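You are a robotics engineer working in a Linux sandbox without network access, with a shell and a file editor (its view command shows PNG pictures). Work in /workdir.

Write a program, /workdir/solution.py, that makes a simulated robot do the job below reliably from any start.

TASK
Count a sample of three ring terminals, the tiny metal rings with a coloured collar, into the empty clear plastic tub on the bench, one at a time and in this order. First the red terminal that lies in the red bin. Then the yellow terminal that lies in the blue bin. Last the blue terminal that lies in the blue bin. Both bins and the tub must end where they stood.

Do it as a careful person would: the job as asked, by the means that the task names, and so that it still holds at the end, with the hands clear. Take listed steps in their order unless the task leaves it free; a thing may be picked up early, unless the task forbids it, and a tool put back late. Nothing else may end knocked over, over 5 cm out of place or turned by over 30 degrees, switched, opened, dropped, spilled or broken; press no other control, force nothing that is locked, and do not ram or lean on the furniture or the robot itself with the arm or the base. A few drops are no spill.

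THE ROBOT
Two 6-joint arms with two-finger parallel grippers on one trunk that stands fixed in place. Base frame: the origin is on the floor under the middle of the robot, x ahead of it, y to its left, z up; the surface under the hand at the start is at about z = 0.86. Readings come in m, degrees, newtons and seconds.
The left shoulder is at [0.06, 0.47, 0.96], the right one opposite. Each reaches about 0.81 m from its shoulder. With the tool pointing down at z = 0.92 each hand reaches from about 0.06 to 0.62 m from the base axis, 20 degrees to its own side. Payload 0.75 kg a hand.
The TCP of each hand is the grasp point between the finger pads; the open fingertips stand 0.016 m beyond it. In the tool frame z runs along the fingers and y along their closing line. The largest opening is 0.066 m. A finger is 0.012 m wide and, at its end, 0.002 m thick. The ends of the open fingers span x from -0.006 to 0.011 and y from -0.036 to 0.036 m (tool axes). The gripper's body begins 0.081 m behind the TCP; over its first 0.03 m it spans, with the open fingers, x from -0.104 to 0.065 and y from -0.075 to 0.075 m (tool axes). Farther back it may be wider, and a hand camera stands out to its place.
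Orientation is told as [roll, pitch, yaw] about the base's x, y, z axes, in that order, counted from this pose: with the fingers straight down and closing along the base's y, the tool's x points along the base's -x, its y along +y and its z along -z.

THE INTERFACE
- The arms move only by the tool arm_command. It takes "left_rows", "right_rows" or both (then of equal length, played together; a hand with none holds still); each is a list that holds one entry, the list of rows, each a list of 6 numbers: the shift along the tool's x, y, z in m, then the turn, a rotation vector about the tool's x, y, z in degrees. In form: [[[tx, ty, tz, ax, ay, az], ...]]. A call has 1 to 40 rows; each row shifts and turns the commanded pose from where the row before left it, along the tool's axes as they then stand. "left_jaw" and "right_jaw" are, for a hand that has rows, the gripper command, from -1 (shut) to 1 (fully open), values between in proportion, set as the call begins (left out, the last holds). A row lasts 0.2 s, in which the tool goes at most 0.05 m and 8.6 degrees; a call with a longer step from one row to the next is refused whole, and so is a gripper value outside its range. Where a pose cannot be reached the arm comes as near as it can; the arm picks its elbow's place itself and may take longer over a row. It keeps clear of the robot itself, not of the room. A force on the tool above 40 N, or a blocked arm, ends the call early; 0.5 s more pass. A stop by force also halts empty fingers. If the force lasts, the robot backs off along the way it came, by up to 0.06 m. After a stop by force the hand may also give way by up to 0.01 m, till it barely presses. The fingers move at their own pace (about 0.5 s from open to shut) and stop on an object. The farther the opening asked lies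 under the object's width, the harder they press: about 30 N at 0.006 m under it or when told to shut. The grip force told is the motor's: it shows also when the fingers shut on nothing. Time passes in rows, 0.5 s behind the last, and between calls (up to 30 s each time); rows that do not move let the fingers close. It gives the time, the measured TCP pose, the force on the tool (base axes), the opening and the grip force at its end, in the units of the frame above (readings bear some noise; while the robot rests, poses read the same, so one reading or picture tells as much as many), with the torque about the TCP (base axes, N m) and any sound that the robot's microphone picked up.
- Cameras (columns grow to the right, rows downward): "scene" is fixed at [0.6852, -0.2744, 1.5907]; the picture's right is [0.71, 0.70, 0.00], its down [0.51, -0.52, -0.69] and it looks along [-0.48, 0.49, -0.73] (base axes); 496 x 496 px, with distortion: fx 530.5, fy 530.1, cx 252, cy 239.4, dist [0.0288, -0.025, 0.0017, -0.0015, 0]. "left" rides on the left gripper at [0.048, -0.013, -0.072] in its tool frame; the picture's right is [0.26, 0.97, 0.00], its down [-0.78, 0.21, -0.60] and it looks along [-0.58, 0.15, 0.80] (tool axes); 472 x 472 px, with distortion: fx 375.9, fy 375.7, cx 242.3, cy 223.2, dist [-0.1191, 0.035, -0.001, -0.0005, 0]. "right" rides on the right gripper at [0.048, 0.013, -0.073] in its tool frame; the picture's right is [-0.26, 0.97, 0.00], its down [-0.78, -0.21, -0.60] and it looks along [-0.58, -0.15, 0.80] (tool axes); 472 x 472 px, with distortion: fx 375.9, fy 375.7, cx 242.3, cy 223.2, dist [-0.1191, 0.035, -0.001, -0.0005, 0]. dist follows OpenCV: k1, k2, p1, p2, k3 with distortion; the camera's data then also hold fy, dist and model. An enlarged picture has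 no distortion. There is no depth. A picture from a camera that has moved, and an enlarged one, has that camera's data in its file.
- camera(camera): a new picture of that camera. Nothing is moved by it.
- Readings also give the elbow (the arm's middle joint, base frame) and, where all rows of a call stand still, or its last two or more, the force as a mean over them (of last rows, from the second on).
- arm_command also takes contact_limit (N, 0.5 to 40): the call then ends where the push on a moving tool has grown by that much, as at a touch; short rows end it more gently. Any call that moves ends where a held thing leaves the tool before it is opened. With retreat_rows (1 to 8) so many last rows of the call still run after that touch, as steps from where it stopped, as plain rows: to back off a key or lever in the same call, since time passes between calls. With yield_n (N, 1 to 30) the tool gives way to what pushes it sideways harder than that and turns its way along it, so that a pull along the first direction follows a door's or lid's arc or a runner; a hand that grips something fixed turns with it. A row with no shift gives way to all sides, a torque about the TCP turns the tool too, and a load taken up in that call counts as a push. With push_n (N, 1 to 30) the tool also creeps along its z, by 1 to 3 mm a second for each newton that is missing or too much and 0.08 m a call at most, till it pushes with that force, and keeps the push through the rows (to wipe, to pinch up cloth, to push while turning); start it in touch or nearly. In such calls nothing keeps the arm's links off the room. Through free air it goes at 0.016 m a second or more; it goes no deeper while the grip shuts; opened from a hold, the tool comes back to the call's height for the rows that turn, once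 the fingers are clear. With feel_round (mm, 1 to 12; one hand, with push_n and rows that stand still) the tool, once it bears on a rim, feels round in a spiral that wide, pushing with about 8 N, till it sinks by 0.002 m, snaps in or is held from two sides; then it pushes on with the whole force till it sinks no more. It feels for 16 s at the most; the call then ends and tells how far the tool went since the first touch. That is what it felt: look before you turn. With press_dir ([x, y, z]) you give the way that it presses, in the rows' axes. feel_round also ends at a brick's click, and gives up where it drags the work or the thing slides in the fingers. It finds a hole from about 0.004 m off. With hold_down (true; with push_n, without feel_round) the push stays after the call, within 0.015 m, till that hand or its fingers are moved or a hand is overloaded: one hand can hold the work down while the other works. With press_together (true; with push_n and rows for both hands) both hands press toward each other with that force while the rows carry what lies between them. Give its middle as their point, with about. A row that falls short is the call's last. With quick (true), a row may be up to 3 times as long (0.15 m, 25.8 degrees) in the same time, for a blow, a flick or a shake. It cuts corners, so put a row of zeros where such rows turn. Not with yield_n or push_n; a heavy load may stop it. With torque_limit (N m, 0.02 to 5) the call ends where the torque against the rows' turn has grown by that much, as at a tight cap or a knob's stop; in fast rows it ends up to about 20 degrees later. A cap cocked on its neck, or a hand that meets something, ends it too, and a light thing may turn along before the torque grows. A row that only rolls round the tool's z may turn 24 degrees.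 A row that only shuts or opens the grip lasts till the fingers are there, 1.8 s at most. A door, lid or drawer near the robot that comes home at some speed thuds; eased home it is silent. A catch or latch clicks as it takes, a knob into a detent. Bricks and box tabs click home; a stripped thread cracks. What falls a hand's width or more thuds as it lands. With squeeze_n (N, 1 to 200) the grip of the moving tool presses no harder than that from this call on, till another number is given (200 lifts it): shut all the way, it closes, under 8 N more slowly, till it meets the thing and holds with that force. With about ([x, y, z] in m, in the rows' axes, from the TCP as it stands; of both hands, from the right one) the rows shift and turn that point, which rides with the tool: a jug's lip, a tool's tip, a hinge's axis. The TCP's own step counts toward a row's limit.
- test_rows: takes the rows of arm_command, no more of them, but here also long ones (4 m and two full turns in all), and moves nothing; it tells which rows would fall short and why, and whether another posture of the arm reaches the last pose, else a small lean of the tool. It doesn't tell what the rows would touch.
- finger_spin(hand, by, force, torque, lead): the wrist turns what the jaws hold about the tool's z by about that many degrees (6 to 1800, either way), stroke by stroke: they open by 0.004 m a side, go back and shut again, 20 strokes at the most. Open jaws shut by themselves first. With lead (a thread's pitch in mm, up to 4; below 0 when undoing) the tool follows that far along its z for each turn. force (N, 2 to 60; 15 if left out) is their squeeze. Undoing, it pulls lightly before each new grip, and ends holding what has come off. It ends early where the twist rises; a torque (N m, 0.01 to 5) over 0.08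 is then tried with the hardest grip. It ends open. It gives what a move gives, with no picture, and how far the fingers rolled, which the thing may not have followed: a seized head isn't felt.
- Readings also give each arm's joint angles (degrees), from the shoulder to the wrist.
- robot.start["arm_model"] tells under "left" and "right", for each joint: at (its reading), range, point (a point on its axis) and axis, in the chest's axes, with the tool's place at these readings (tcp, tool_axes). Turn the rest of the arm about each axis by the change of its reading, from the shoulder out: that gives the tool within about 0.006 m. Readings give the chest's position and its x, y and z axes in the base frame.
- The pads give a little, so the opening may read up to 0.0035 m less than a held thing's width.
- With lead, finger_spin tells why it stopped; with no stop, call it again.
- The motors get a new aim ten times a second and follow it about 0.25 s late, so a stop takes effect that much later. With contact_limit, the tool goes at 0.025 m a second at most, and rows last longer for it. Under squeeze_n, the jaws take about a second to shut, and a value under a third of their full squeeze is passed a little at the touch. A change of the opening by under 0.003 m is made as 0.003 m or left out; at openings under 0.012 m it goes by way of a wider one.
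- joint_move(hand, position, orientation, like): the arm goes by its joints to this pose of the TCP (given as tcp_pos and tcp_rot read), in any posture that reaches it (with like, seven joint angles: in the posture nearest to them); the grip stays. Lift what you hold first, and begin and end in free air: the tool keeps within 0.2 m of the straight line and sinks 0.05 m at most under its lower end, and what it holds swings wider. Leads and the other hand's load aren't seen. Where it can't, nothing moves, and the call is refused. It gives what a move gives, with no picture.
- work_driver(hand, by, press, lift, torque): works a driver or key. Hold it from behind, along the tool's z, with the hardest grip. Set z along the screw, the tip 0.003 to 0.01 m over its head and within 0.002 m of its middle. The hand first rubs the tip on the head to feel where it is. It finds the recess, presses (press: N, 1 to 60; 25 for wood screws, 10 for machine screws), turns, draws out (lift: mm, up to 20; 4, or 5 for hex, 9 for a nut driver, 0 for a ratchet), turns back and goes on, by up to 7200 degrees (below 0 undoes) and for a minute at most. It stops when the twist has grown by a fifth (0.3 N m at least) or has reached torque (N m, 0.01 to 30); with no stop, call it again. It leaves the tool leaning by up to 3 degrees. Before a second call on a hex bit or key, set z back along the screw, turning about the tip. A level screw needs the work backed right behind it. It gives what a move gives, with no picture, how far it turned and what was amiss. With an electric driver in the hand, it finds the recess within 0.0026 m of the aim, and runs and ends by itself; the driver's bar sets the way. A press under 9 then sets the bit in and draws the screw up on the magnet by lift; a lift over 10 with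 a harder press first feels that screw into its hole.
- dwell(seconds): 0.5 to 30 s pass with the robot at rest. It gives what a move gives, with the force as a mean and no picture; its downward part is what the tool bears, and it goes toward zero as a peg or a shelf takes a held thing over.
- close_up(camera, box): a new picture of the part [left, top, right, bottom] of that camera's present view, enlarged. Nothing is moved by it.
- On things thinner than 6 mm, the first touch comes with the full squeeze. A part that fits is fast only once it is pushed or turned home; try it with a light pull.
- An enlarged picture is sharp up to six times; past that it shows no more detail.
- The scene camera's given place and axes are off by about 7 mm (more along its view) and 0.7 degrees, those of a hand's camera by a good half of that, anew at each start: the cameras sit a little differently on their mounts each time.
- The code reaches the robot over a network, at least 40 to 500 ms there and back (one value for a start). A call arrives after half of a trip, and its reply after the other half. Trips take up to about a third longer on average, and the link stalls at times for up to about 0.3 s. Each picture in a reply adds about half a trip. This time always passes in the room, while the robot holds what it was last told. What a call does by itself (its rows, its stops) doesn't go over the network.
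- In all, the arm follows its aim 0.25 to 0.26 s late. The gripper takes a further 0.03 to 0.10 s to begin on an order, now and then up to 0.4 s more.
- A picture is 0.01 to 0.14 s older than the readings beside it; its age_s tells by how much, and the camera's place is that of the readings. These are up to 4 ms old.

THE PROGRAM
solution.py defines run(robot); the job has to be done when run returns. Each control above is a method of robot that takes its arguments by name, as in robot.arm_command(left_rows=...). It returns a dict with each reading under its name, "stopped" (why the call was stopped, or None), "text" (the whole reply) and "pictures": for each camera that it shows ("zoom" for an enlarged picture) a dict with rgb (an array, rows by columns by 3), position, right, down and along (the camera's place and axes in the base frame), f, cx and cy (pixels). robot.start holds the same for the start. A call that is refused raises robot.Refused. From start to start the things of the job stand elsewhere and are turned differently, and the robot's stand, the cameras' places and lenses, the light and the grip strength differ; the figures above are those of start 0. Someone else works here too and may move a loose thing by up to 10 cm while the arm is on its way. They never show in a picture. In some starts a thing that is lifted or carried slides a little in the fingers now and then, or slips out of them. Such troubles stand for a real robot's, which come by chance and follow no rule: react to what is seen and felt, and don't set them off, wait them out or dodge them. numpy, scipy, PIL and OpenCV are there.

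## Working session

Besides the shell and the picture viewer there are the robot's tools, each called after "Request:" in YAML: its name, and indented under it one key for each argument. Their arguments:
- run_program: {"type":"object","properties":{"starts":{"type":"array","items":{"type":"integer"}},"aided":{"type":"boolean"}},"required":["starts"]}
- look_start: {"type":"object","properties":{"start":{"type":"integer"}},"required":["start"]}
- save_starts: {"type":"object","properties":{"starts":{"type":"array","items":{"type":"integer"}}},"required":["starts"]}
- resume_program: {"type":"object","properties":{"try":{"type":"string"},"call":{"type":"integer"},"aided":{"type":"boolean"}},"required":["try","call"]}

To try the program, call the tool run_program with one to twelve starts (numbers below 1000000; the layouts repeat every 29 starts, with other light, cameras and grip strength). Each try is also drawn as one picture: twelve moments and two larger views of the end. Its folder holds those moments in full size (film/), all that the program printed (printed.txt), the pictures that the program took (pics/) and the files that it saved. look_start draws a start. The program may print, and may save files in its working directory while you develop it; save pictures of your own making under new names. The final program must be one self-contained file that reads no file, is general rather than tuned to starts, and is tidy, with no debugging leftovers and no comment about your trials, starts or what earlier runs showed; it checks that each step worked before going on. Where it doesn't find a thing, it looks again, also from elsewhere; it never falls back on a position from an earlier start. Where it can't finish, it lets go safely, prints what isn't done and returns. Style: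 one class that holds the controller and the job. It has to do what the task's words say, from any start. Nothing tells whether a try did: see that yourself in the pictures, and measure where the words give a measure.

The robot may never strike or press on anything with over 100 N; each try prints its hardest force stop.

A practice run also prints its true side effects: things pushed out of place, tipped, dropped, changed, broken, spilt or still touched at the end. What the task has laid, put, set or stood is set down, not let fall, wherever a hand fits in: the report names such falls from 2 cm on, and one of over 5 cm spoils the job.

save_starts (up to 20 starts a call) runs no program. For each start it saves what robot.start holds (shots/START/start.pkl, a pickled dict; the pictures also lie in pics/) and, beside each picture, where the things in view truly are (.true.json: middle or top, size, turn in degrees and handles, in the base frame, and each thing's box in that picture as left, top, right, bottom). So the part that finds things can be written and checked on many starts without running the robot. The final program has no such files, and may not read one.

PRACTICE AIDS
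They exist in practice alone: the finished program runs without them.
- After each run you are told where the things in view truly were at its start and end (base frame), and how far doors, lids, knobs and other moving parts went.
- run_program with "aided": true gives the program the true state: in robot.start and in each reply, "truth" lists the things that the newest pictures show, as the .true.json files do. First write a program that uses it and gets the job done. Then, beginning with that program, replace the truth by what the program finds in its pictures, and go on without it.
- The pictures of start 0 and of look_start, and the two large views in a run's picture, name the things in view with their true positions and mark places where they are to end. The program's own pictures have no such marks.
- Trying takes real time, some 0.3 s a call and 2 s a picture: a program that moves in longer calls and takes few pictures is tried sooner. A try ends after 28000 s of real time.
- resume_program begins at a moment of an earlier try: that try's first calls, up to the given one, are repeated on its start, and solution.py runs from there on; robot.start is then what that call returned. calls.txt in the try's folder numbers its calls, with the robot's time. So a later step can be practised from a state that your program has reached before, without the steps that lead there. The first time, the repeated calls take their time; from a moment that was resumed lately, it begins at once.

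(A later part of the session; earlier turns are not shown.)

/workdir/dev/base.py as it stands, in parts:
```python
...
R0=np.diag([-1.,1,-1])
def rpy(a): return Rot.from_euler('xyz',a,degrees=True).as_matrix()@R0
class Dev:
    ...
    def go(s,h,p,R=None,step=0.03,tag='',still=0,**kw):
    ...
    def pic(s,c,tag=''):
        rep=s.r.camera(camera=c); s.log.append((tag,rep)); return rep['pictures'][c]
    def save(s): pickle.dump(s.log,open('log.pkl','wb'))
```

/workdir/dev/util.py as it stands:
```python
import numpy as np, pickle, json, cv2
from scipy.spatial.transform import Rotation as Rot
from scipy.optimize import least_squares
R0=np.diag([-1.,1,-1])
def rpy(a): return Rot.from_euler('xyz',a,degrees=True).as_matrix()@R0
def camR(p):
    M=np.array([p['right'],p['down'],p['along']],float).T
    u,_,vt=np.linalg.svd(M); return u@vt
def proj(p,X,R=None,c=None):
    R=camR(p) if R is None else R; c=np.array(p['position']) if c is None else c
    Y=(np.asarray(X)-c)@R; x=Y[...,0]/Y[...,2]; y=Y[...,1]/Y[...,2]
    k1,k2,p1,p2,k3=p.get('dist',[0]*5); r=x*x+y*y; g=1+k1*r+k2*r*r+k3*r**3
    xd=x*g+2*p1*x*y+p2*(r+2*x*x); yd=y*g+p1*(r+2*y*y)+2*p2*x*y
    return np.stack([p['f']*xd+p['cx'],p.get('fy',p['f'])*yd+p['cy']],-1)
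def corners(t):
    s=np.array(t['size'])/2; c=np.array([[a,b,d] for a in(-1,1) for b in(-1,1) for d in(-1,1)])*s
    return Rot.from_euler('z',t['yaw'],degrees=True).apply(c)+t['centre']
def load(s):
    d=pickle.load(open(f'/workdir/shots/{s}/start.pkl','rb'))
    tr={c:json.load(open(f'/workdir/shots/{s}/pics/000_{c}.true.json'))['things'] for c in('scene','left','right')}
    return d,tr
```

View /workdir/m.png

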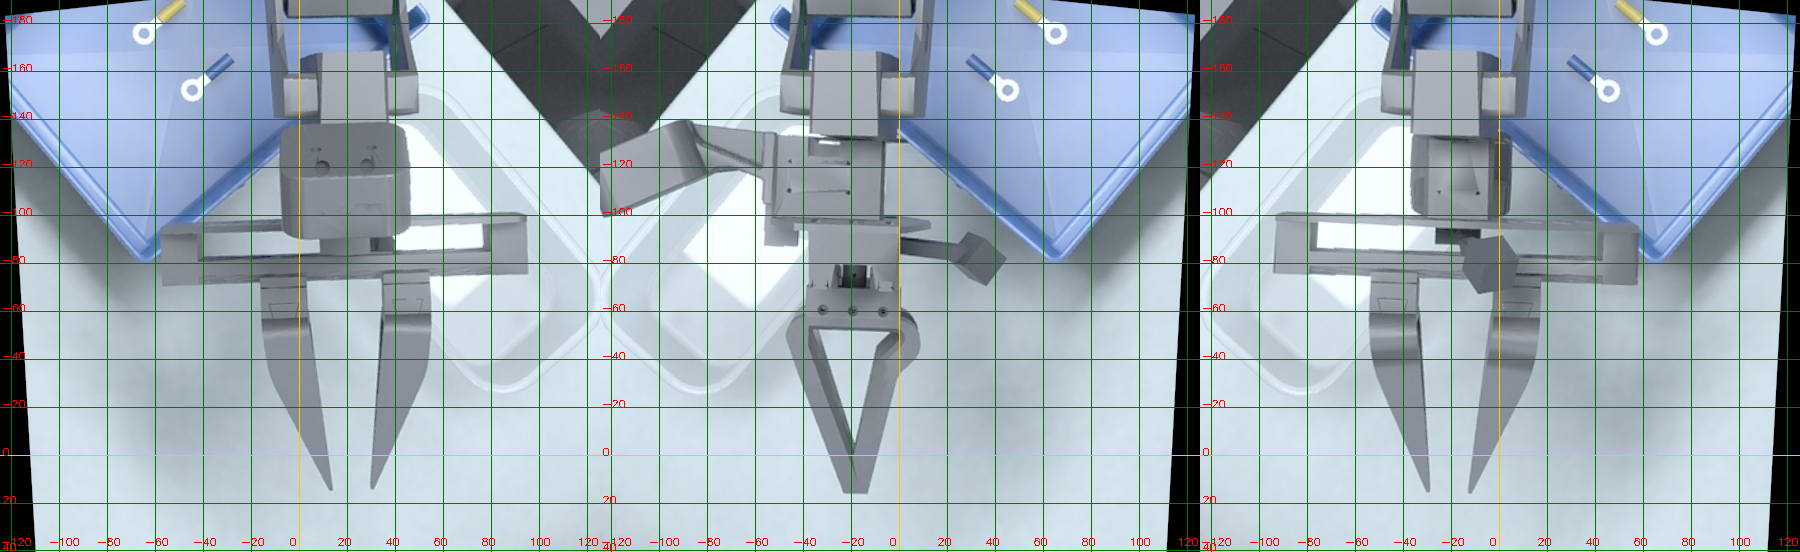

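```bash
cd /workdir/dev; cat > a4.py <<'E'
from util import *
rows=[]
for s in (1,2,7):
    L=pickle.load(open(f'../runs/003_start{s}/log.pkl','rb')); ims=[]
    for want,k in (('tub_open',0),('tub_held',0),('tub_held2',1),('tub_end',0)):
        r=[r for t,r in L if t==want][k]; ims.append(cv2.resize(list(r['pictures'].values())[0]['rgb'][...,::-1],(420,420)))
    rows.append(np.hstack(ims))
cv2.imwrite('../m.png',np.vstack(rows))
E
python3 a4.py
```

```text
(no output)
```

View /workdir/m.png

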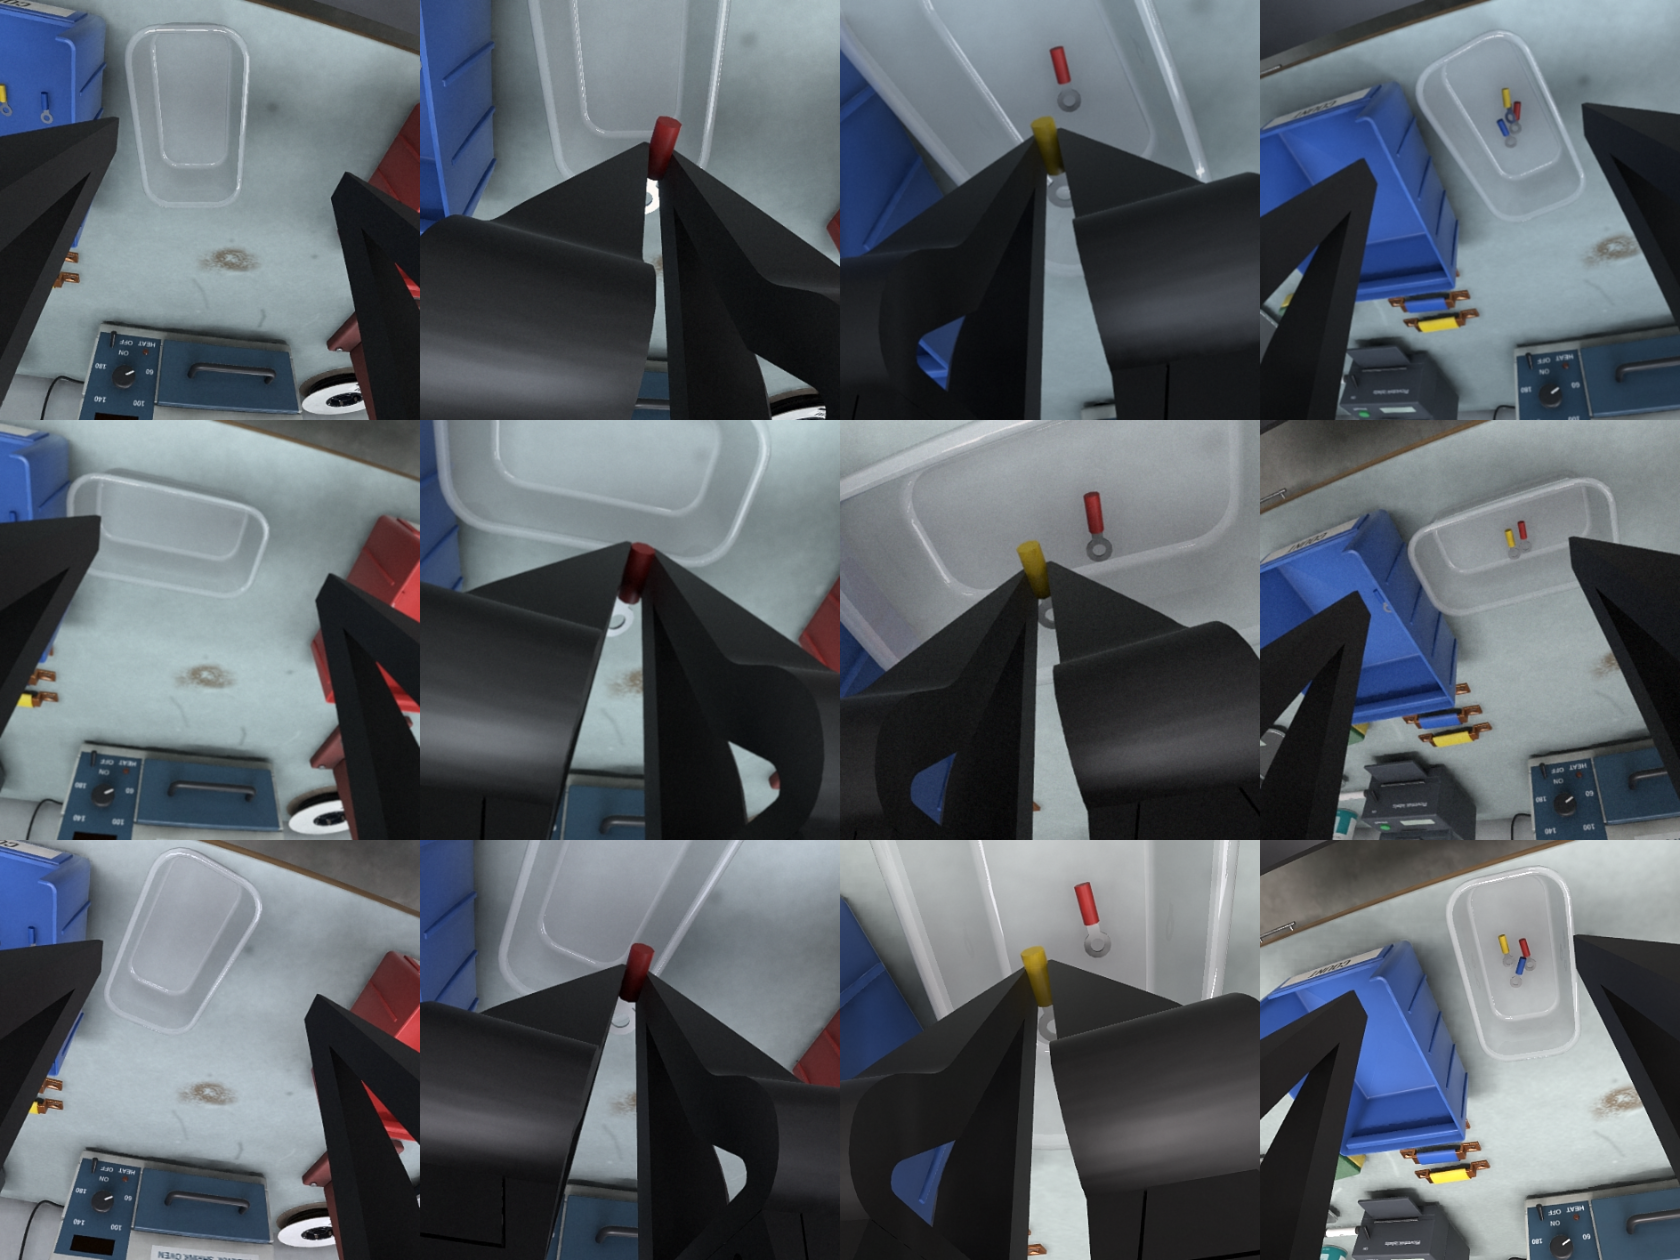

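```bash
cd /workdir; cat > dev/p4.py <<'E'
def run(robot):
    d=Dev(robot); show=d.show; d.show=lambda *a:None
    ts=sorted([t for t in robot.start['truth'] if t['name']=='ring terminal'],key=lambda t:t['centre'][1])
    def state(): d.log[-1][1]['state']={k:v for k,v in d.last.items() if k not in('pictures','text')}
    def zoom(h,X,tag,half=70):
        p=d.pic(h,tag); state(); u=np.array([p['right'],p['down'],p['along']])@(X-p['position']); u=u[:2]/u[2]*p['f']+[p['cx'],p['cy']]
        u=np.clip(u,half,471-half)
        d.log.append((tag+'_z',robot.close_up(camera=h,box=[int(u[0]-half),int(u[1]-half),int(u[0]+half),int(u[1]+half)]))); state()
    for h,t in (('right',ts[0]),('left',ts[2])):
        T=np.array(t['centre'])
        d.go(h,T*[1,1,0]+[-0.07,0,1.06],R0,jaw=1); d.pic(h,'bin_open'); state()
        d.go(h,T*[1,1,0]+[-0.008,0,0.96],jaw=-0.45); zoom(h,T,'h96')
        d.go(h,T*[1,1,0]+[-0.008,0,0.90]); zoom(h,T,'h90')
        d.go(h,T*[1,1,0]+[-0.008,0,0.882],step=0.006); zoom(h,T,'h88',90)
        for k in range(12):
            d.go(h,d.cmd[h][0]-[0,0,0.0015],tag='dn'); l=d.last; d.pic(h,'dn'); state()
        for k in range(12):
            d.go(h,d.cmd[h][0]+[0,0,0.003],tag='up'); d.pic(h,'up'); state()
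        d.go(h,T*[1,1,0]+[-0.008,0,1.03])
        if h=='right':
            d.go(h,T*[1,1,0]+[0,-0.04,1.0],rpy([0,0,90]),jaw=1); zoom(h,T,'side',50)
            d.go(h,T*[1,1,0]+[0,-0.04,1.05],R0)
    d.save()
E
cat dev/base.py dev/p4.py > solution.py
```

```text
(no output)
```

Request:
run_program:
  starts: [0]
  aided: true

```text
start 0: the program ran to its end; ended at 122 s after 124 calls; force stops 0; side effects: none; picture: runs/005_start0/film.png
truly, at the start (base frame, m): ring terminal middle [0.37, 0.32, 0.867], turned -90.0 degrees; weighing tub middle [0.303, 0.108, 0.89], turned -7.0 degrees; ring terminal middle [0.37, -0.14, 0.867], turned -90.0 degrees; ring terminal middle [0.37, -0.1, 0.867], turned -90.0 degrees; blue COUNT bin middle [0.37, -0.12, 0.905], turned -90.0 degrees; red REJECTS bin middle [0.37, 0.32, 0.905], turned -90.0 degrees; sleeved busbar middle [0.535, -0.135, 0.869], turned -92.0 degrees; press lever middle [0.618, 0.394, 1.14], turned to -0.0 degrees (shut 0.0, open 70.0); sleeved busbar middle [0.587, -0.135, 0.869], turned -92.0 degrees; test splice middle [0.527, 0.4, 0.868], turned -89.0 degrees; sleeved busbar middle [0.639, -0.135, 0.869], turned -87.0 degrees; sponge middle [0.56, -0.31, 0.876]
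truly, at the end (base frame, m): ring terminal middle [0.371, 0.32, 0.867], turned -88.0 degrees; weighing tub middle [0.303, 0.108, 0.89], turned -7.0 degrees; ring terminal middle [0.37, -0.14, 0.867], turned -90.0 degrees; ring terminal middle [0.37, -0.1, 0.867], turned -90.0 degrees; red REJECTS bin middle [0.37, 0.321, 0.905], turned -90.0 degrees; blue COUNT bin middle [0.369, -0.12, 0.905], turned -90.0 degrees; test splice middle [0.527, 0.4, 0.868], turned -89.0 degrees; sleeved busbar middle [0.535, -0.135, 0.869], turned -92.0 degrees; sleeved busbar middle [0.587, -0.135, 0.869], turned -92.0 degrees; sponge middle [0.56, -0.31, 0.876]; sleeved busbar middle [0.639, -0.135, 0.869], turned -87.0 degrees; test splice middle [0.527, 0.55, 0.868], turned -94.0 degrees; printer switch middle [0.719, -0.318, 0.918], turned to -25.0 degrees (shut -25.0, open 25.0); print button middle [0.763, -0.31, 0.956], slid to -0.0 (shut 0.0, open 0.003); oven tray middle [0.77, 0.177, 0.925], slid to 0.0 (shut 0.0, open 0.165)
truly, parts that move: press lever turns from 0 (shut) to 70 (open) degrees: -0 at the start, -0 to -0 on the way, -0 at the end; oven temperature dial turns from 0 (shut) to 240 (open) degrees: 0 at the start, 0 to 0 on the way, 0 at the end; oven switch turns from -25 (shut) to 25 (open) degrees: -25 at the start, -25 to -25 on the way, -25 at the end; printer switch turns from -25 (shut) to 25 (open) degrees: -25 at the start, -25 to -25 on the way, -25 at the end; press ram slides from 0 (shut) to 38 (open) mm: -0 at the start, -0 to -0 on the way, -0 at the end; oven tray slides from 0 (shut) to 165 (open) mm: 0 at the start, 0 to 0 on the way, 0 at the end; print button slides from 0 (shut) to 3 (open) mm: -0 at the start, -0 to -0 on the way,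 -0 at the end
```

```bash
cd /workdir/dev; cat > a5.py <<'E'
from util import *
L=pickle.load(open('../runs/005_start0/log.pkl','rb'))
ims=[r['pictures']['zoom']['rgb'][...,::-1] for t,r in L if t.endswith('_z')]
print([i.shape for i in ims],[round(r['pictures']['zoom']['f']) for t,r in L if t.endswith('_z')])
ims=[ims[i] for i in (0,2,3,4,5,6)]
cv2.imwrite('../m.png',np.vstack([np.hstack(ims[:3]),np.hstack(ims[3:])]))
for t,r in L:
    if t in('dn','up') and 'state' in r:
        h=list(r['pictures'])[0]; s=r['state']; im=r['pictures'][h]['rgb'].astype(float)
        if h=='right': m=np.clip(im[:200,:,0]-im[:200,:,2]-20,0,40)
        else: m=np.clip(im[:220,:,1]-0.62*im[:220,:,0]-15,0,10)*(im[:220,:,0]>60)
        yy,xx=np.mgrid[:m.shape[0],:472]
        print(t,s[h+'_tcp_pos'],s[h+'_tcp_rot'],s[h+'_force'][2],'%.1f %.1f'%((m*xx).sum()/m.sum(),(m*yy).sum()/m.sum())) if h=='right' else print(t,s[h+'_tcp_pos'],s[h+'_force'][2],end=' | ')
E
python3 a5.py
```

```text
[(472, 472, 3), (472, 472, 3), (472, 472, 3), (472, 472, 3), (472, 472, 3), (472, 472, 3), (472, 472, 3)] [1212, 1245, 966, 1734, 1210, 1243, 967]
dn [0.3632, -0.1381, 0.8882] [1.0, -0.4, 0.1] 6.0 215.7 167.2
dn [0.3634, -0.1385, 0.8876] [1.0, -0.4, 0.1] 6.2 216.6 166.7
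dn [0.3637, -0.1383, 0.886] [1.1, -0.5, 0.1] 5.6 215.3 168.1
dn [0.3633, -0.1385, 0.8836] [1.0, -0.3, 0.1] 4.5 215.3 171.4
dn [0.3638, -0.1381, 0.8819] [1.1, -0.4, 0.1] 7.1 213.4 172.4
dn [0.3638, -0.1379, 0.8798] [1.1, -0.4, 0.1] 8.2 212.4 174.0
dn [0.3639, -0.138, 0.8797] [1.1, -0.4, 0.1] 10.3 212.6 174.0
dn [0.364, -0.1378, 0.8797] [1.2, -0.4, 0.1] 12.7 212.0 174.0
dn [0.364, -0.1377, 0.8797] [1.2, -0.5, 0.1] 14.7 211.8 174.0
dn [0.3641, -0.1376, 0.8797] [1.2, -0.5, 0.1] 16.2 211.5 173.8
dn [0.3644, -0.1371, 0.8797] [1.4, -0.7, 0.1] 19.4 211.4 173.6
dn [0.3646, -0.1368, 0.8797] [1.5, -0.8, 0.1] 20.7 211.5 173.9
up [0.3646, -0.1368, 0.8797] [1.6, -0.8, 0.1] 13.8 211.8 173.5
up [0.3646, -0.137, 0.8797] [1.5, -0.8, 0.1] 7.7 213.0 174.1
up [0.3641, -0.1376, 0.8798] [1.4, -0.6, 0.1] 3.4 213.2 173.5
up [0.3633, -0.1387, 0.88] [1.0, -0.3, 0.1] 1.7 214.7 174.0
up [0.362, -0.1398, 0.88] [0.7, 0.0, 0.1] -0.6 217.7 174.2
up [0.3608, -0.1411, 0.8803] [0.2, 0.4, 0.1] -3.5 224.2 176.3
up [0.3602, -0.1422, 0.8811] [-0.1, 0.7, 0.1] -5.4 228.0 176.2
up [0.3602, -0.1418, 0.8824] [-0.1, 0.8, 0.1] -5.2 227.4 175.3
up [0.3597, -0.142, 0.883] [-0.4, 1.0, 0.1] -7.6 230.2 175.5
up [0.3594, -0.1423, 0.8843] [-0.5, 1.1, 0.1] -6.8 231.8 175.6
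up [0.3589, -0.1428, 0.8858] [-0.7, 1.3, 0.1] -8.3 233.9 175.1
up [0.3593, -0.1423, 0.8878] [-0.8, 1.4, 0.1] -9.2 233.3 173.7
dn [0.3635, 0.3172, 0.8865] 6.4 | dn [0.3634, 0.3176, 0.8855] 7.8 | dn [0.3636, 0.3178, 0.8838] 6.9 | dn [0.364, 0.3181, 0.8825] 9.9 | dn [0.3642, 0.3182, 0.8823] 12.9 | dn [0.3644, 0.3183, 0.882] 15.2 | dn [0.3655, 0.3184, 0.8821] 18.4 | dn [0.3657, 0.3185, 0.8821] 22.4 | dn [0.3658, 0.3185, 0.8822] 27.1 | dn [0.3662, 0.3185, 0.8822] 29.2 | dn [0.3668, 0.3184, 0.8822] 33.2 | dn [0.3676, 0.3182, 0.8822] 36.2 | up [0.368, 0.3181, 0.8822] 27.8 | up [0.3677, 0.318, 0.8823] 19.6 | up [0.3664, 0.318, 0.8823] 13.2 | up [0.365, 0.3181, 0.8824] 6.4 | up [0.3636, 0.3187, 0.8823] 2.7 | up [0.3622, 0.319, 0.8822] -2.3 | up [0.3605, 0.3196, 0.8822] -3.0 | up [0.3587, 0.3203, 0.8825] -6.4 | up [0.3575, 0.3205, 0.8833] -9.5 | up [0.3572, 0.3207, 0.8849] -10.9 | up [0.3567, 0.321, 0.8876] -10.0 | up [0.3566, 0.3209, 0.8897] -10.2 | 
```

View /workdir/m.png

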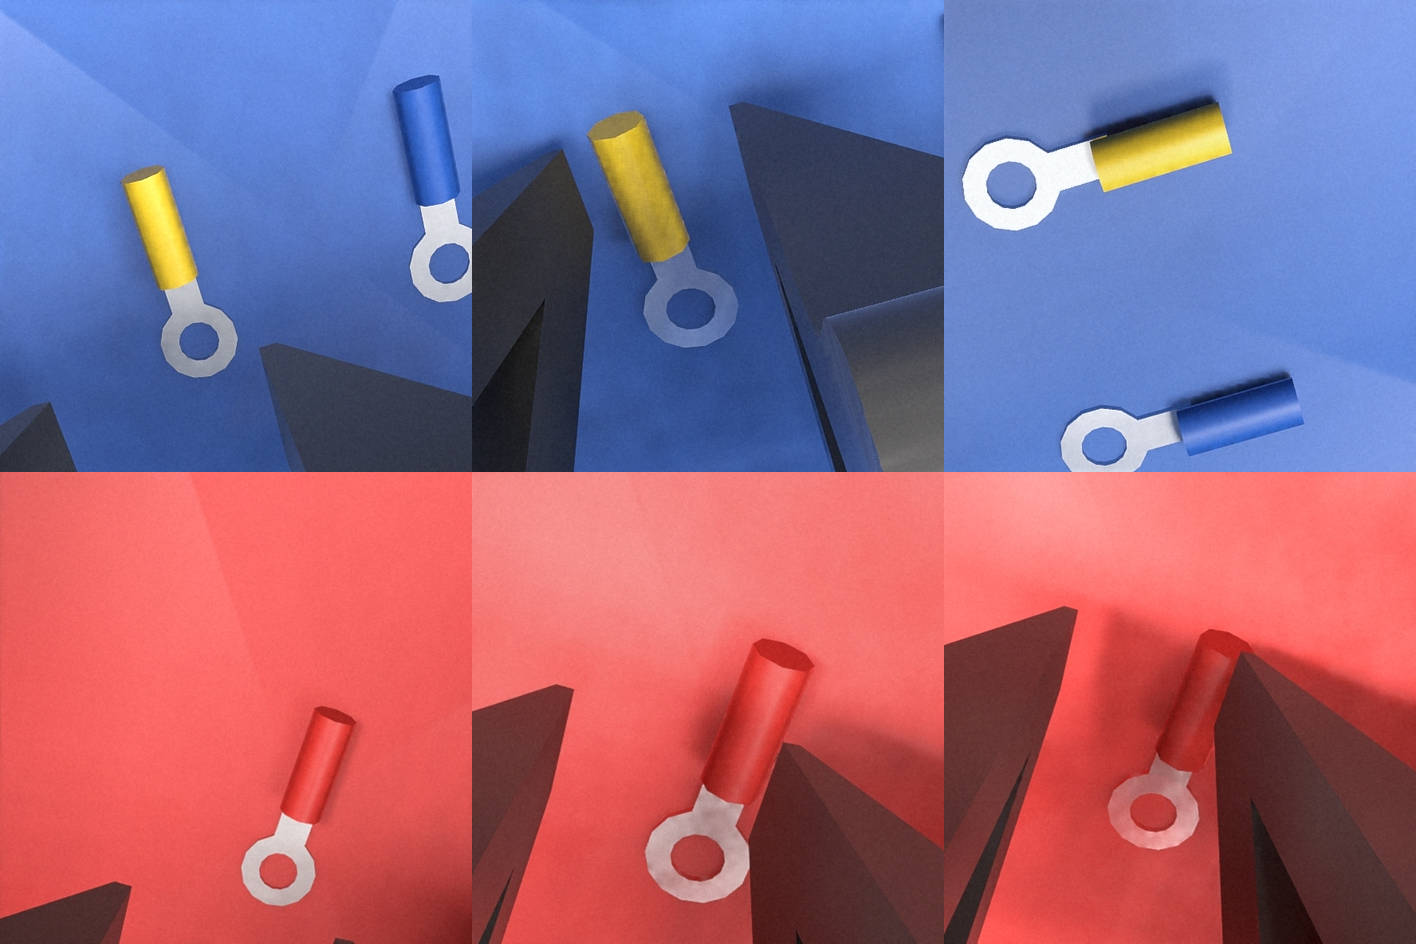

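```bash
cd /workdir; cat > dev/p5.py <<'E'
def run(robot):
    d=Dev(robot); d.show=lambda *a:None
    tr={t['name']:np.array(t['centre']) for t in robot.start['truth']}
    def state(): d.log[-1][1]['state']={k:v for k,v in d.last.items() if k not in('pictures','text')}
    def zoom(h,X,tag,half=70):
        p=d.pic(h,tag); state(); u=np.array([p['right'],p['down'],p['along']])@(X-p['position']); u=u[:2]/u[2]*p['f']+[p['cx'],p['cy']]
        u=np.clip(u,half,p['rgb'].shape[0]-1-half)
        d.log.append((tag+'_z',robot.close_up(camera=h,box=[int(u[0]-half),int(u[1]-half),int(u[0]+half),int(u[1]+half)]))); state()
    B=tr['blue COUNT bin']; T=tr['weighing tub']
    d.go('right',[0.22,-0.25,1.08],R0); zoom('right',B,'bin',130)
    d.go('left',[0.22,0.12,1.08],R0); zoom('left',T,'tub',110)
    d.go('left',[0.25,0.3,1.12],R0)
    d.go('right',[0.22,B[1],0.97],rpy([0,-20,0])); zoom('right',B,'bin2',200)
    d.go('right',[0.22,-0.3,1.12],R0)
    zoom('scene',B,'sbin',100); zoom('scene',T,'stub',70); zoom('scene',tr['red REJECTS bin'],'sred',100)
    d.save()
E
cat dev/base.py dev/p5.py > solution.py
```

```text
(no output)
```

Request:
run_program:
  starts: [6]
  aided: true

```text
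start 6: the program ran to its end; ended at 11 s after 17 calls; force stops 0; side effects: none; picture: runs/006_start6/film.png
truly, at the start (base frame, m): ring terminal middle [0.421, 0.22, 0.867], turned -90.0 degrees; weighing tub middle [0.397, 0.039, 0.89], turned 18.0 degrees; ring terminal middle [0.42, -0.24, 0.867], turned -90.0 degrees; ring terminal middle [0.42, -0.2, 0.867], turned -90.0 degrees; blue COUNT bin middle [0.42, -0.22, 0.905], turned -90.0 degrees; red REJECTS bin middle [0.42, 0.22, 0.905], turned -90.0 degrees; sleeved busbar middle [0.585, -0.235, 0.869], turned -92.0 degrees; sleeved busbar middle [0.637, -0.235, 0.869], turned -92.0 degrees
truly, at the end (base frame, m): ring terminal middle [0.421, 0.22, 0.867], turned -90.0 degrees; weighing tub middle [0.397, 0.039, 0.89], turned 18.0 degrees; ring terminal middle [0.42, -0.24, 0.867], turned -90.0 degrees; ring terminal middle [0.42, -0.2, 0.867], turned -90.0 degrees; red REJECTS bin middle [0.42, 0.22, 0.905], turned -90.0 degrees; blue COUNT bin middle [0.42, -0.22, 0.905], turned -90.0 degrees; test splice middle [0.577, 0.3, 0.868], turned -89.0 degrees; press ram middle [0.665, 0.33, 1.015], slid to -0.0 (shut 0.0, open 0.038); sleeved busbar middle [0.585, -0.235, 0.869], turned -92.0 degrees; test splice middle [0.577, 0.45, 0.868], turned -94.0 degrees
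truly, parts that move: press ram slides from 0 (shut) to 38 (open) mm: -0 at the start, -0 to -0 on the way, -0 at the end
```

```bash
cd /workdir/dev; cat > a6.py <<'E'
from util import *
L=pickle.load(open('../runs/006_start6/log.pkl','rb'))
ims=[cv2.resize(r['pictures']['zoom']['rgb'][...,::-1],(496,496)) for t,r in L if t.endswith('_z')]
cv2.imwrite('../m.png',np.vstack([np.hstack(ims[:3]),np.hstack(ims[3:])]))
E
python3 a6.py
```

```text
(no output)
```

View /workdir/m.png

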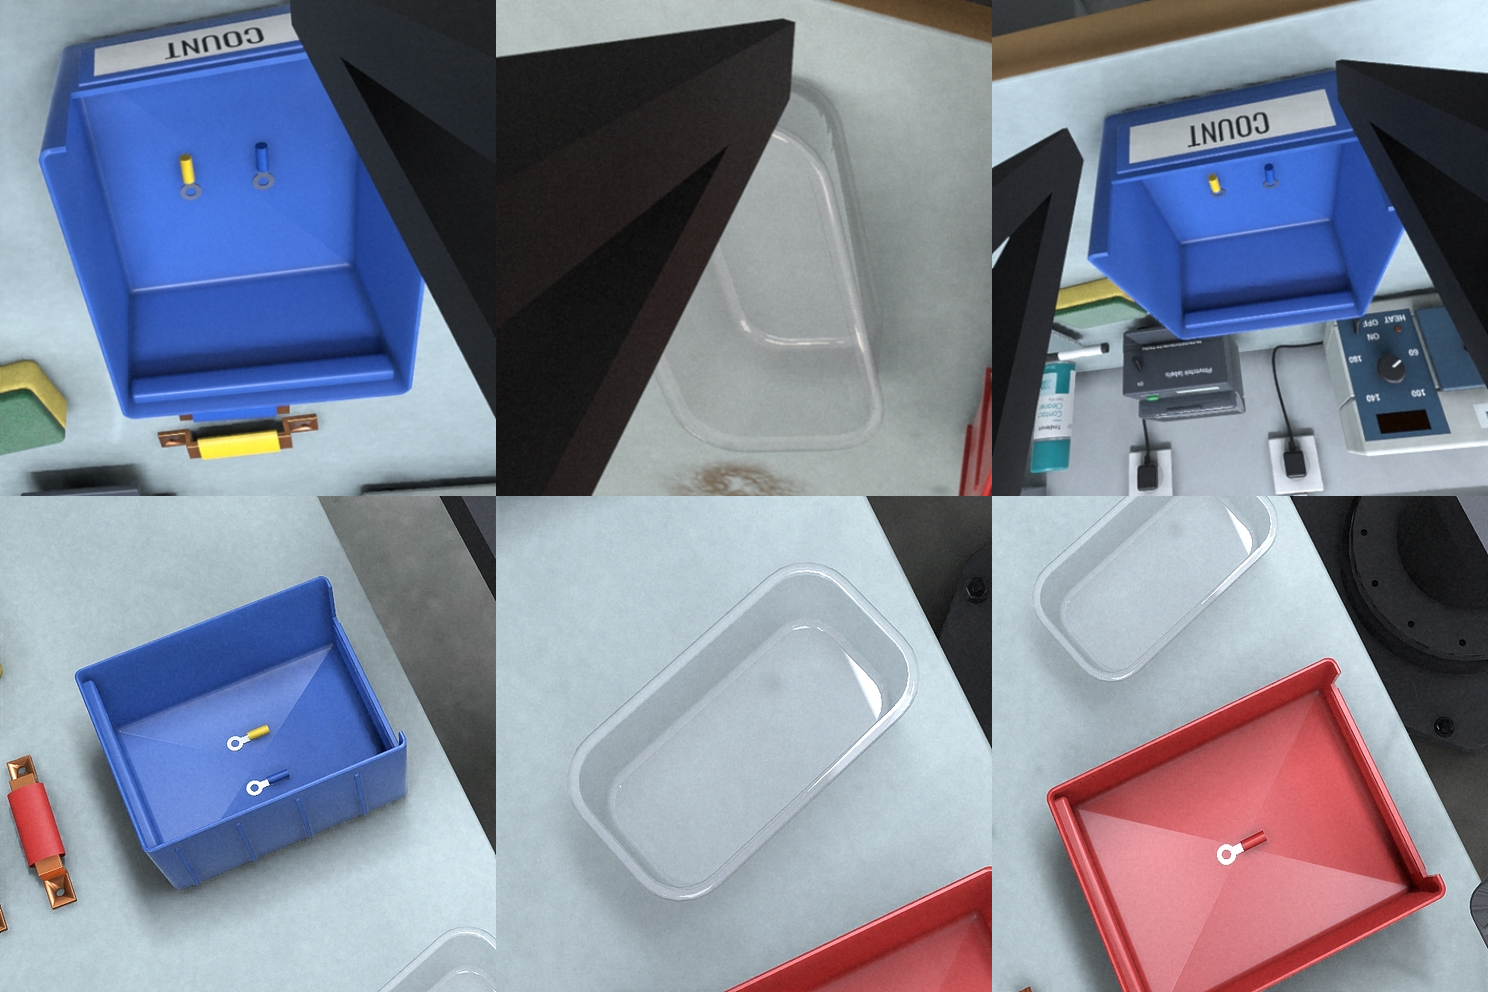

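```bash
cd /workdir/dev; cat > cal_finger.py <<'E'
from util import *
np.set_printoptions(precision=4,suppress=True,linewidth=200)
# nominal mounts
for h in('left','right'):
    cs=[];Ms=[]
    for s in range(20):
        d,_=load(s); p=d['pictures'][h]; R=rpy(d[h+'_tcp_rot']); cs.append(R.T@(p['position']-d[h+'_tcp_pos'])); Ms.append(R.T@camR(p))
    print(h,np.mean(cs,0),np.std(cs,0)); print(np.mean(Ms,0).T, np.std(Ms,0).max(), set((load(s)[0]['pictures'][h]['cx'],load(s)[0]['pictures'][h]['f']) for s in range(20)))
L=pickle.load(open('../runs/002_start0/log.pkl','rb'))
ims=[cv2.resize(r['pictures']['right']['rgb'][60:300,:,::-1],None,fx=1.6,fy=1.6,interpolation=cv2.INTER_CUBIC) for t,r in L if t in('open','jaw0','jaw-0.4','jaw-0.7')]
cv2.imwrite('../m.png',(255*(np.vstack([np.hstack(ims[:2]),np.hstack(ims[2:])])/255.)**0.6).astype(np.uint8))
E
python3 cal_finger.py
```

```text
left [ 0.0482 -0.0129 -0.0719] [0.0007 0.0007 0.0002]
[[ 0.2561  0.9666 -0.0001]
 [-0.7757  0.2055 -0.5966]
 [-0.5767  0.1529  0.8025]] 0.0011712863290776392 {(242.3, 375.9)}
right [ 0.0483  0.0128 -0.0723] [0.0005 0.0004 0.0002]
[[-0.2559  0.9667 -0.0001]
 [-0.7758 -0.2054 -0.5967]
 [-0.5768 -0.1526  0.8025]] 0.0009852376457380055 {(242.3, 375.9)}Traceback (most recent call last):
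  File "/workdir/dev/cal_finger.py", line 10, in <module>
    ims=[cv2.resize(r['pictures']['right']['rgb'][60:300,:,::-1],None,fx=1.6,fy=1.6,interpolation=cv2.INTER_CUBIC) for t,r in L if t in('open','jaw0','jaw-0.4','jaw-0.7')]
                    ~~~~~~~~~~~~~^^^^^^^^^
KeyError: 'right'
```

View /workdir/m.png

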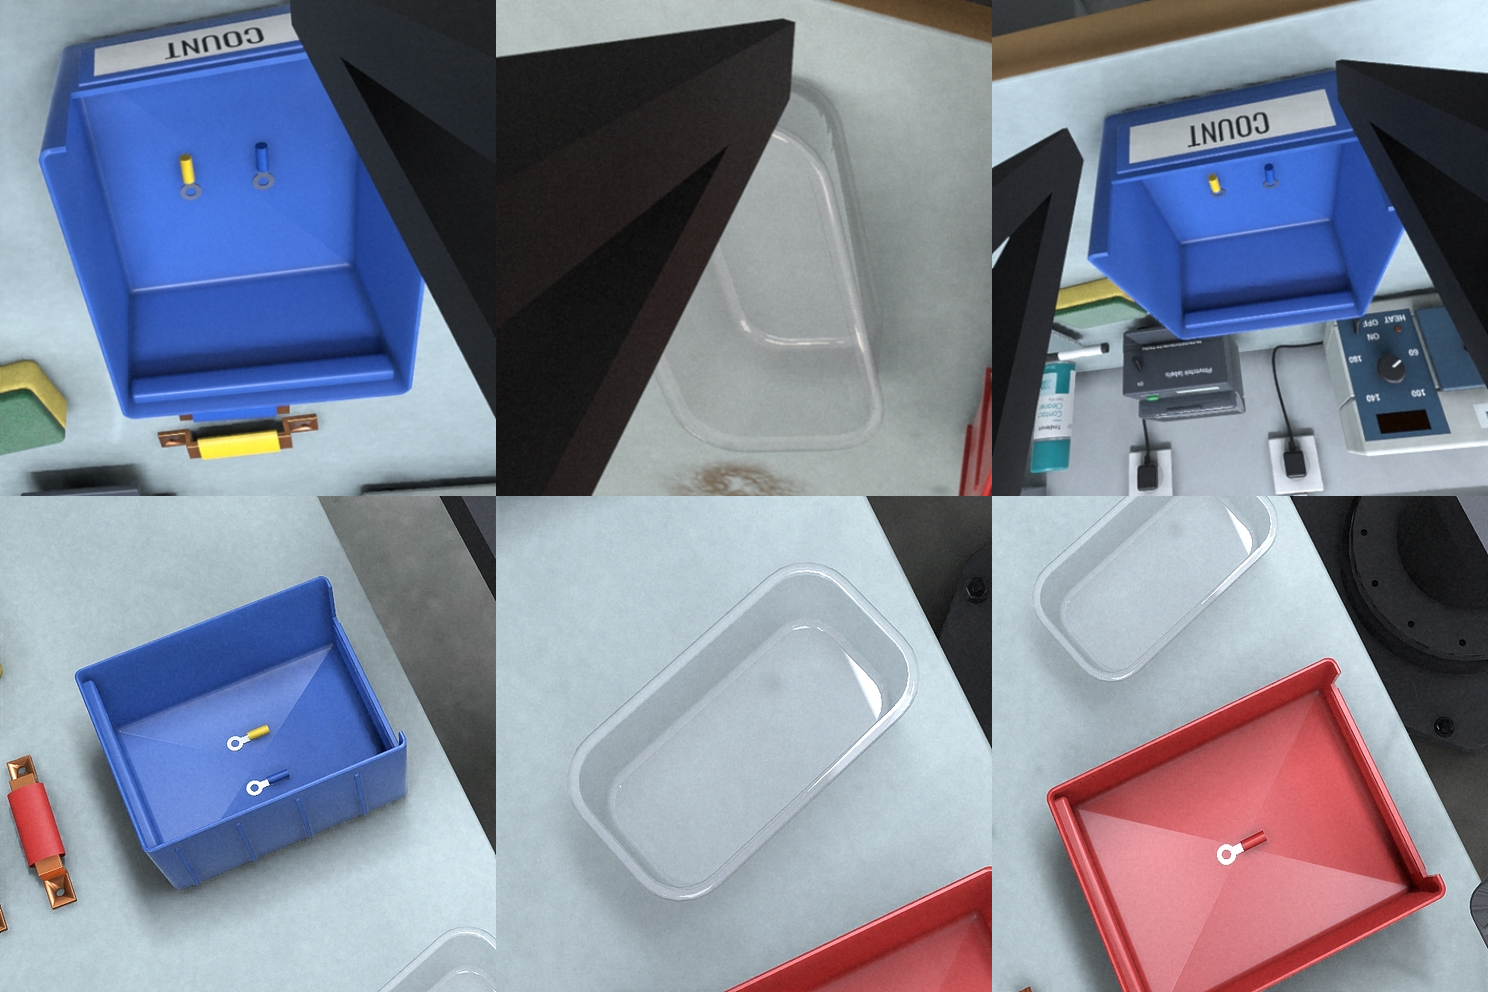

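```bash
cd /workdir/dev; cat > cal_finger.py <<'E'
from util import *
np.set_printoptions(precision=4,suppress=True,linewidth=200)
for run in ('005_start0','003_start1','003_start7'):
  L=pickle.load(open(f'../runs/{run}/log.pkl','rb'))
  for h in('left','right'):
    cs=[]
    for t,r in L:
        if h in r.get('pictures',{}):
            s=r.get('state',r); p=r['pictures'][h]; R=rpy(s[h+'_tcp_rot']); cs.append(R.T@(p['position']-s[h+'_tcp_pos']))
    print(run,h,cs[0],np.mean(cs[1:],0),np.std(cs[1:],0))
L=pickle.load(open('../runs/002_start0/log.pkl','rb'))
ims=[cv2.resize(r['pictures']['right']['rgb'][60:300,:,::-1],None,fx=1.3,fy=1.3,interpolation=cv2.INTER_CUBIC) for t,r in L if t in('open','jaw0','jaw-0.4','jaw-0.7') and 'right' in r['pictures']]
cv2.imwrite('../m.png',(255*(np.vstack([np.hstack(ims[:2]),np.hstack(ims[2:])])/255.)**0.6).astype(np.uint8))
E
python3 cal_finger.py
```

```text
005_start0 left [ 0.0481 -0.0137 -0.0723] [ 0.0483 -0.0136 -0.0719] [0.0002 0.0003 0.0004]
005_start0 right [ 0.0483  0.0123 -0.0725] [ 0.0484  0.0122 -0.0722] [0.0003 0.0002 0.0004]
003_start1 left [ 0.0478 -0.0122 -0.0721] [ 0.0477 -0.0123 -0.0718] [0.0004 0.0005 0.0005]
003_start1 right [ 0.0476  0.0129 -0.0726] [ 0.0478  0.013  -0.0721] [0.0003 0.0004 0.0007]
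003_start7 left [ 0.0484 -0.0135 -0.072 ] [ 0.0485 -0.0136 -0.0718] [0.0002 0.0004 0.0004]
003_start7 right [ 0.049   0.0125 -0.0723] [ 0.0486  0.0123 -0.0722] [0.0002 0.0003 0.0005]
```

View /workdir/m.png

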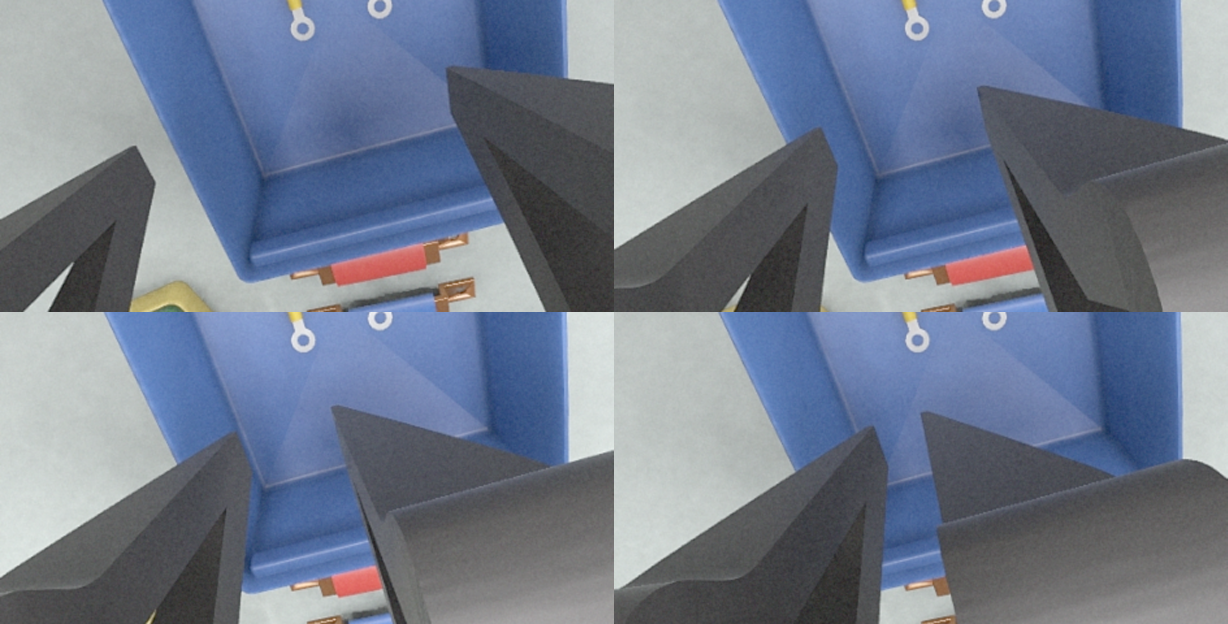

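```bash
cd /workdir/dev; cat > core.py <<'E'
import numpy as np, cv2
from types import SimpleNamespace
from scipy.spatial.transform import Rotation
def turn(v): return cv2.Rodrigues(np.asarray(v,float))[0]
def project(view, points):
    cam = (points - view.origin) @ view.axes
    depth = np.maximum(cam[..., 2], 1e-3)
    x, y = cam[..., 0] / depth, cam[..., 1] / depth
    k1, k2, p1, p2, k3 = view.dist
    r2 = np.minimum(x * x + y * y, 1.2)
    gain = 1 + r2 * (k1 + r2 * (k2 + r2 * k3))
    u = x * gain + 2 * p1 * x * y + p2 * (r2 + 2 * x * x)
    v = y * gain + 2 * p2 * x * y + p1 * (r2 + 2 * y * y)
    return np.stack([u, v], -1) * view.focal + view.centre
def sample(image, px):
    flat = np.clip(px, -1e4, 1e4).reshape(len(px), -1, 2).astype(np.float32)
    out = cv2.remap(image, flat, None, cv2.INTER_LINEAR, borderMode=cv2.BORDER_CONSTANT)
    return out.reshape(px.shape[:-1] + image.shape[2:])
def segments(corners, step):
    corners=np.asarray(corners,float); out=[]
    for a,b in zip(corners[:-1],corners[1:]):
        pts=np.linspace(a,b,max(1,round(np.linalg.norm(b-a)/step))+1)
        out.append(np.stack([pts[:-1],pts[1:]],1))
    return np.concatenate(out)
def mkview(p):
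    u,_,vt=np.linalg.svd(np.array([p['right'],p['down'],p['along']],float).T)
    return SimpleNamespace(rgb=p['rgb'],origin=np.array(p['position'],float),axes=u@vt,focal=np.array([p['f'],p.get('fy',p['f'])]),centre=np.array([p['cx'],p['cy']]),dist=p.get('dist',[0]*5),free=np.ones(p['rgb'].shape[:2],np.float32))
def step_c(a,b,c): return a-c
def edge_c(a,b,c): return np.linalg.norm(a-c,axis=-1)
def ridge_c(a,b,c): return np.minimum(b-a,b-c)
def match(view,image,ends,contrast,probe,reach,strong):
    """ends Nx2x2 px"""
    along=ends[:,1]-ends[:,0]; normal=along[:,::-1]*[1,-1]/(np.linalg.norm(along,axis=1,keepdims=True)+1e-9)
    mid=ends.mean(1); steps=np.linspace(-1,1,int(np.clip(2*np.max(reach),6,30))*2+1)
    off=np.reshape(reach,(-1,1))*steps*np.ones((len(mid),1))
    base=mid[:,None,None]+off[...,None,None]*normal[:,None,None]+np.array([-.33,0,.33])[:,None]*along[:,None,None]
    d=(np.reshape(probe,(-1,1))*normal)[:,None,None]
    resp=contrast(*(sample(image,base+k*d).mean(2) for k in(-1,0,1)))
    ok=np.minimum(sample(view.free,base-d),sample(view.free,base+d)).min(2)>0.9
    resp=np.maximum(resp,0)*ok
    peak=np.zeros_like(ok); peak[:,1:-1]=(resp[:,1:-1]>=resp[:,:-2])&(resp[:,1:-1]>=resp[:,2:])&ok[:,2:]&ok[:,:-2]
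    q=resp/(resp+strong)*peak*np.exp(-steps**2)
    k=np.clip(q.argmax(1),1,len(steps)-2); i=np.arange(len(mid))
    a,b,c=resp[i,k-1],resp[i,k],resp[i,k+1]
    shift=off[i,k]+(off[:,1]-off[:,0])*np.clip(0.5*(c-a)/np.maximum(2*b-a-c,1e-6),-.5,.5)
    return mid+shift[:,None]*normal,normal,(b/(b+strong))**2*peak[i,k],ok[:,len(steps)//2]
E
cat > cal_finger.py <<'E'
from util import *
from core import *
np.set_printoptions(precision=2,suppress=True,linewidth=200)
def fing(S,w):
    xa,xb,zt,ox,oy,oz,ix,iy,dy=S/1000
    out=[]
    for s in(1,-1):
        f=lambda x,y,z:np.array([x,s*(w/2+y+dy),z])
        t=np.linspace(0.08,1,9)[:,None]
        A=f(xa,oz,zt)+t*(f(xa+ox,oz+oy,zt-0.024)-f(xa,oz,zt))
        B=f(xa,0,zt)+np.linspace(.15,.85,4)[:,None]*(f(xb,0,zt)-f(xa,0,zt))
        C=f(xb,0,zt)+t*(f(xb-ix,iy,zt-0.024)-f(xb,0,zt))
        for P in(A[::-1],B,C):
            sg=np.stack([P[:-1],P[1:]],1); out.append(sg if s>0 else sg[:,::-1])
    return np.concatenate(out)
data=[]
def add(p,st,h,g):
    v=mkview(p); R=rpy(st[h+'_tcp_rot']); v.origin=R.T@(v.origin-st[h+'_tcp_pos']); v.axes=R.T@v.axes
    v.origin=np.array([0.0483,-0.0129 if h=='left' else 0.0129,-0.0721]); 
    im=np.log(cv2.GaussianBlur(p['rgb'].astype(np.float32),(0,0),0.8).max(2)+30); data.append((v,im,st[h+'_gripper_width'],g))
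for s in range(20):
    d,_=load(s)
    for k,h in enumerate(('left','right')): add(d['pictures'][h],d,h,2*s+k)
for s in (1,2,3,7):
    L=pickle.load(open(f'../runs/003_start{s}/log.pkl','rb'))
    for t,r in L:
        if t in('term_0.97','term_0.915'):
            h=list(r['pictures'])[0]; add(r['pictures'][h],r['state'],h,2*s+(h=='right'))
S0=np.array([5,-5,16,8.5,11,1.5,8.5,2.4,0.]); x=np.r_[S0,np.zeros(40*6)]
def px(x,d):
    v,im,w,g=d; e=x[9+6*g:15+6*g]
    return project(v,(fing(x[:9],w)-v.origin)@turn(np.radians(e[3:]))+v.origin-e[:3]/1000)
from scipy.sparse import lil_matrix
for reach in(25,18,10,5,3,2):
    M=[match(d[0],d[1],px(x,d),lambda a,b,c:c-a,1.5,reach,0.2) for d in data]
    def res(x):
        r=[((px(x,d).mean(1)-m[0])*m[1]).sum(1)*np.sqrt(m[2])/max(reach/6,0.4) for d,m in zip(data,M)]
        return np.r_[np.concatenate(r),(x[9:].reshape(-1,6)/[2.5,2.5,2.5,.3,.3,.3]).ravel(),(x[:9]-S0)/[5,5,0.01,3,3,1,3,3,1]]
    n=len(M[0][0]); sp=lil_matrix((len(res(x)),len(x))); sp[:n*len(data),:9]=1
    for i,d in enumerate(data): sp[i*n:i*n+n,9+6*d[3]:15+6*d[3]]=1
    for j in range(240): sp[n*len(data)+j,9+j]=1
    for j in range(9): sp[n*len(data)+240+j,j]=1
    f=least_squares(res,x,loss='soft_l1',jac_sparsity=sp,max_nfev=12); x=f.x
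    print(reach,x[:9],np.median(np.abs(f.fun)),np.mean([m[2].mean() for m in M]))
E=x[9:].reshape(-1,6); print(E[0::2].mean(0),E[1::2].mean(0),E.std(0),np.abs(E).max(0))
E
time python3 cal_finger.py
```

```text
25 [ 4.11 -4.78 16.    9.88 11.25  1.44  9.05  2.83  0.96] 0.17089210986729794 0.057716563
18 [ 4.04 -6.18 16.   10.29 12.23  1.67  4.55  2.75  0.6 ] 0.14465146451558733 0.054545023
10 [ 4.56 -7.64 16.    9.84 12.3   1.58  2.95  4.05  0.22] 0.11169608635603573 0.055662632
5 [ 4.83 -8.42 16.    9.53 12.1   1.22  0.97  3.96  0.22] 0.06643428668132444 0.052464
3 [ 4.89 -9.43 16.    9.29 11.79  0.92 -1.48  3.25  0.43] 0.021533059613267683 0.050220124
2 [  4.81 -10.72  16.     9.1   11.86   1.33  -3.89   2.55   0.84] 0.0 0.049550638
[ 0.04  0.86  0.16  0.01 -0.01  0.01] [ 0.24 -1.92  0.56  0.    0.01  0.03] [2.45 3.47 2.72 0.08 0.06 0.08] [6.8  6.62 9.77 0.32 0.21 0.3 ]
real	0m10.241s
user	0m10.143s
sys	0m0.160s
```

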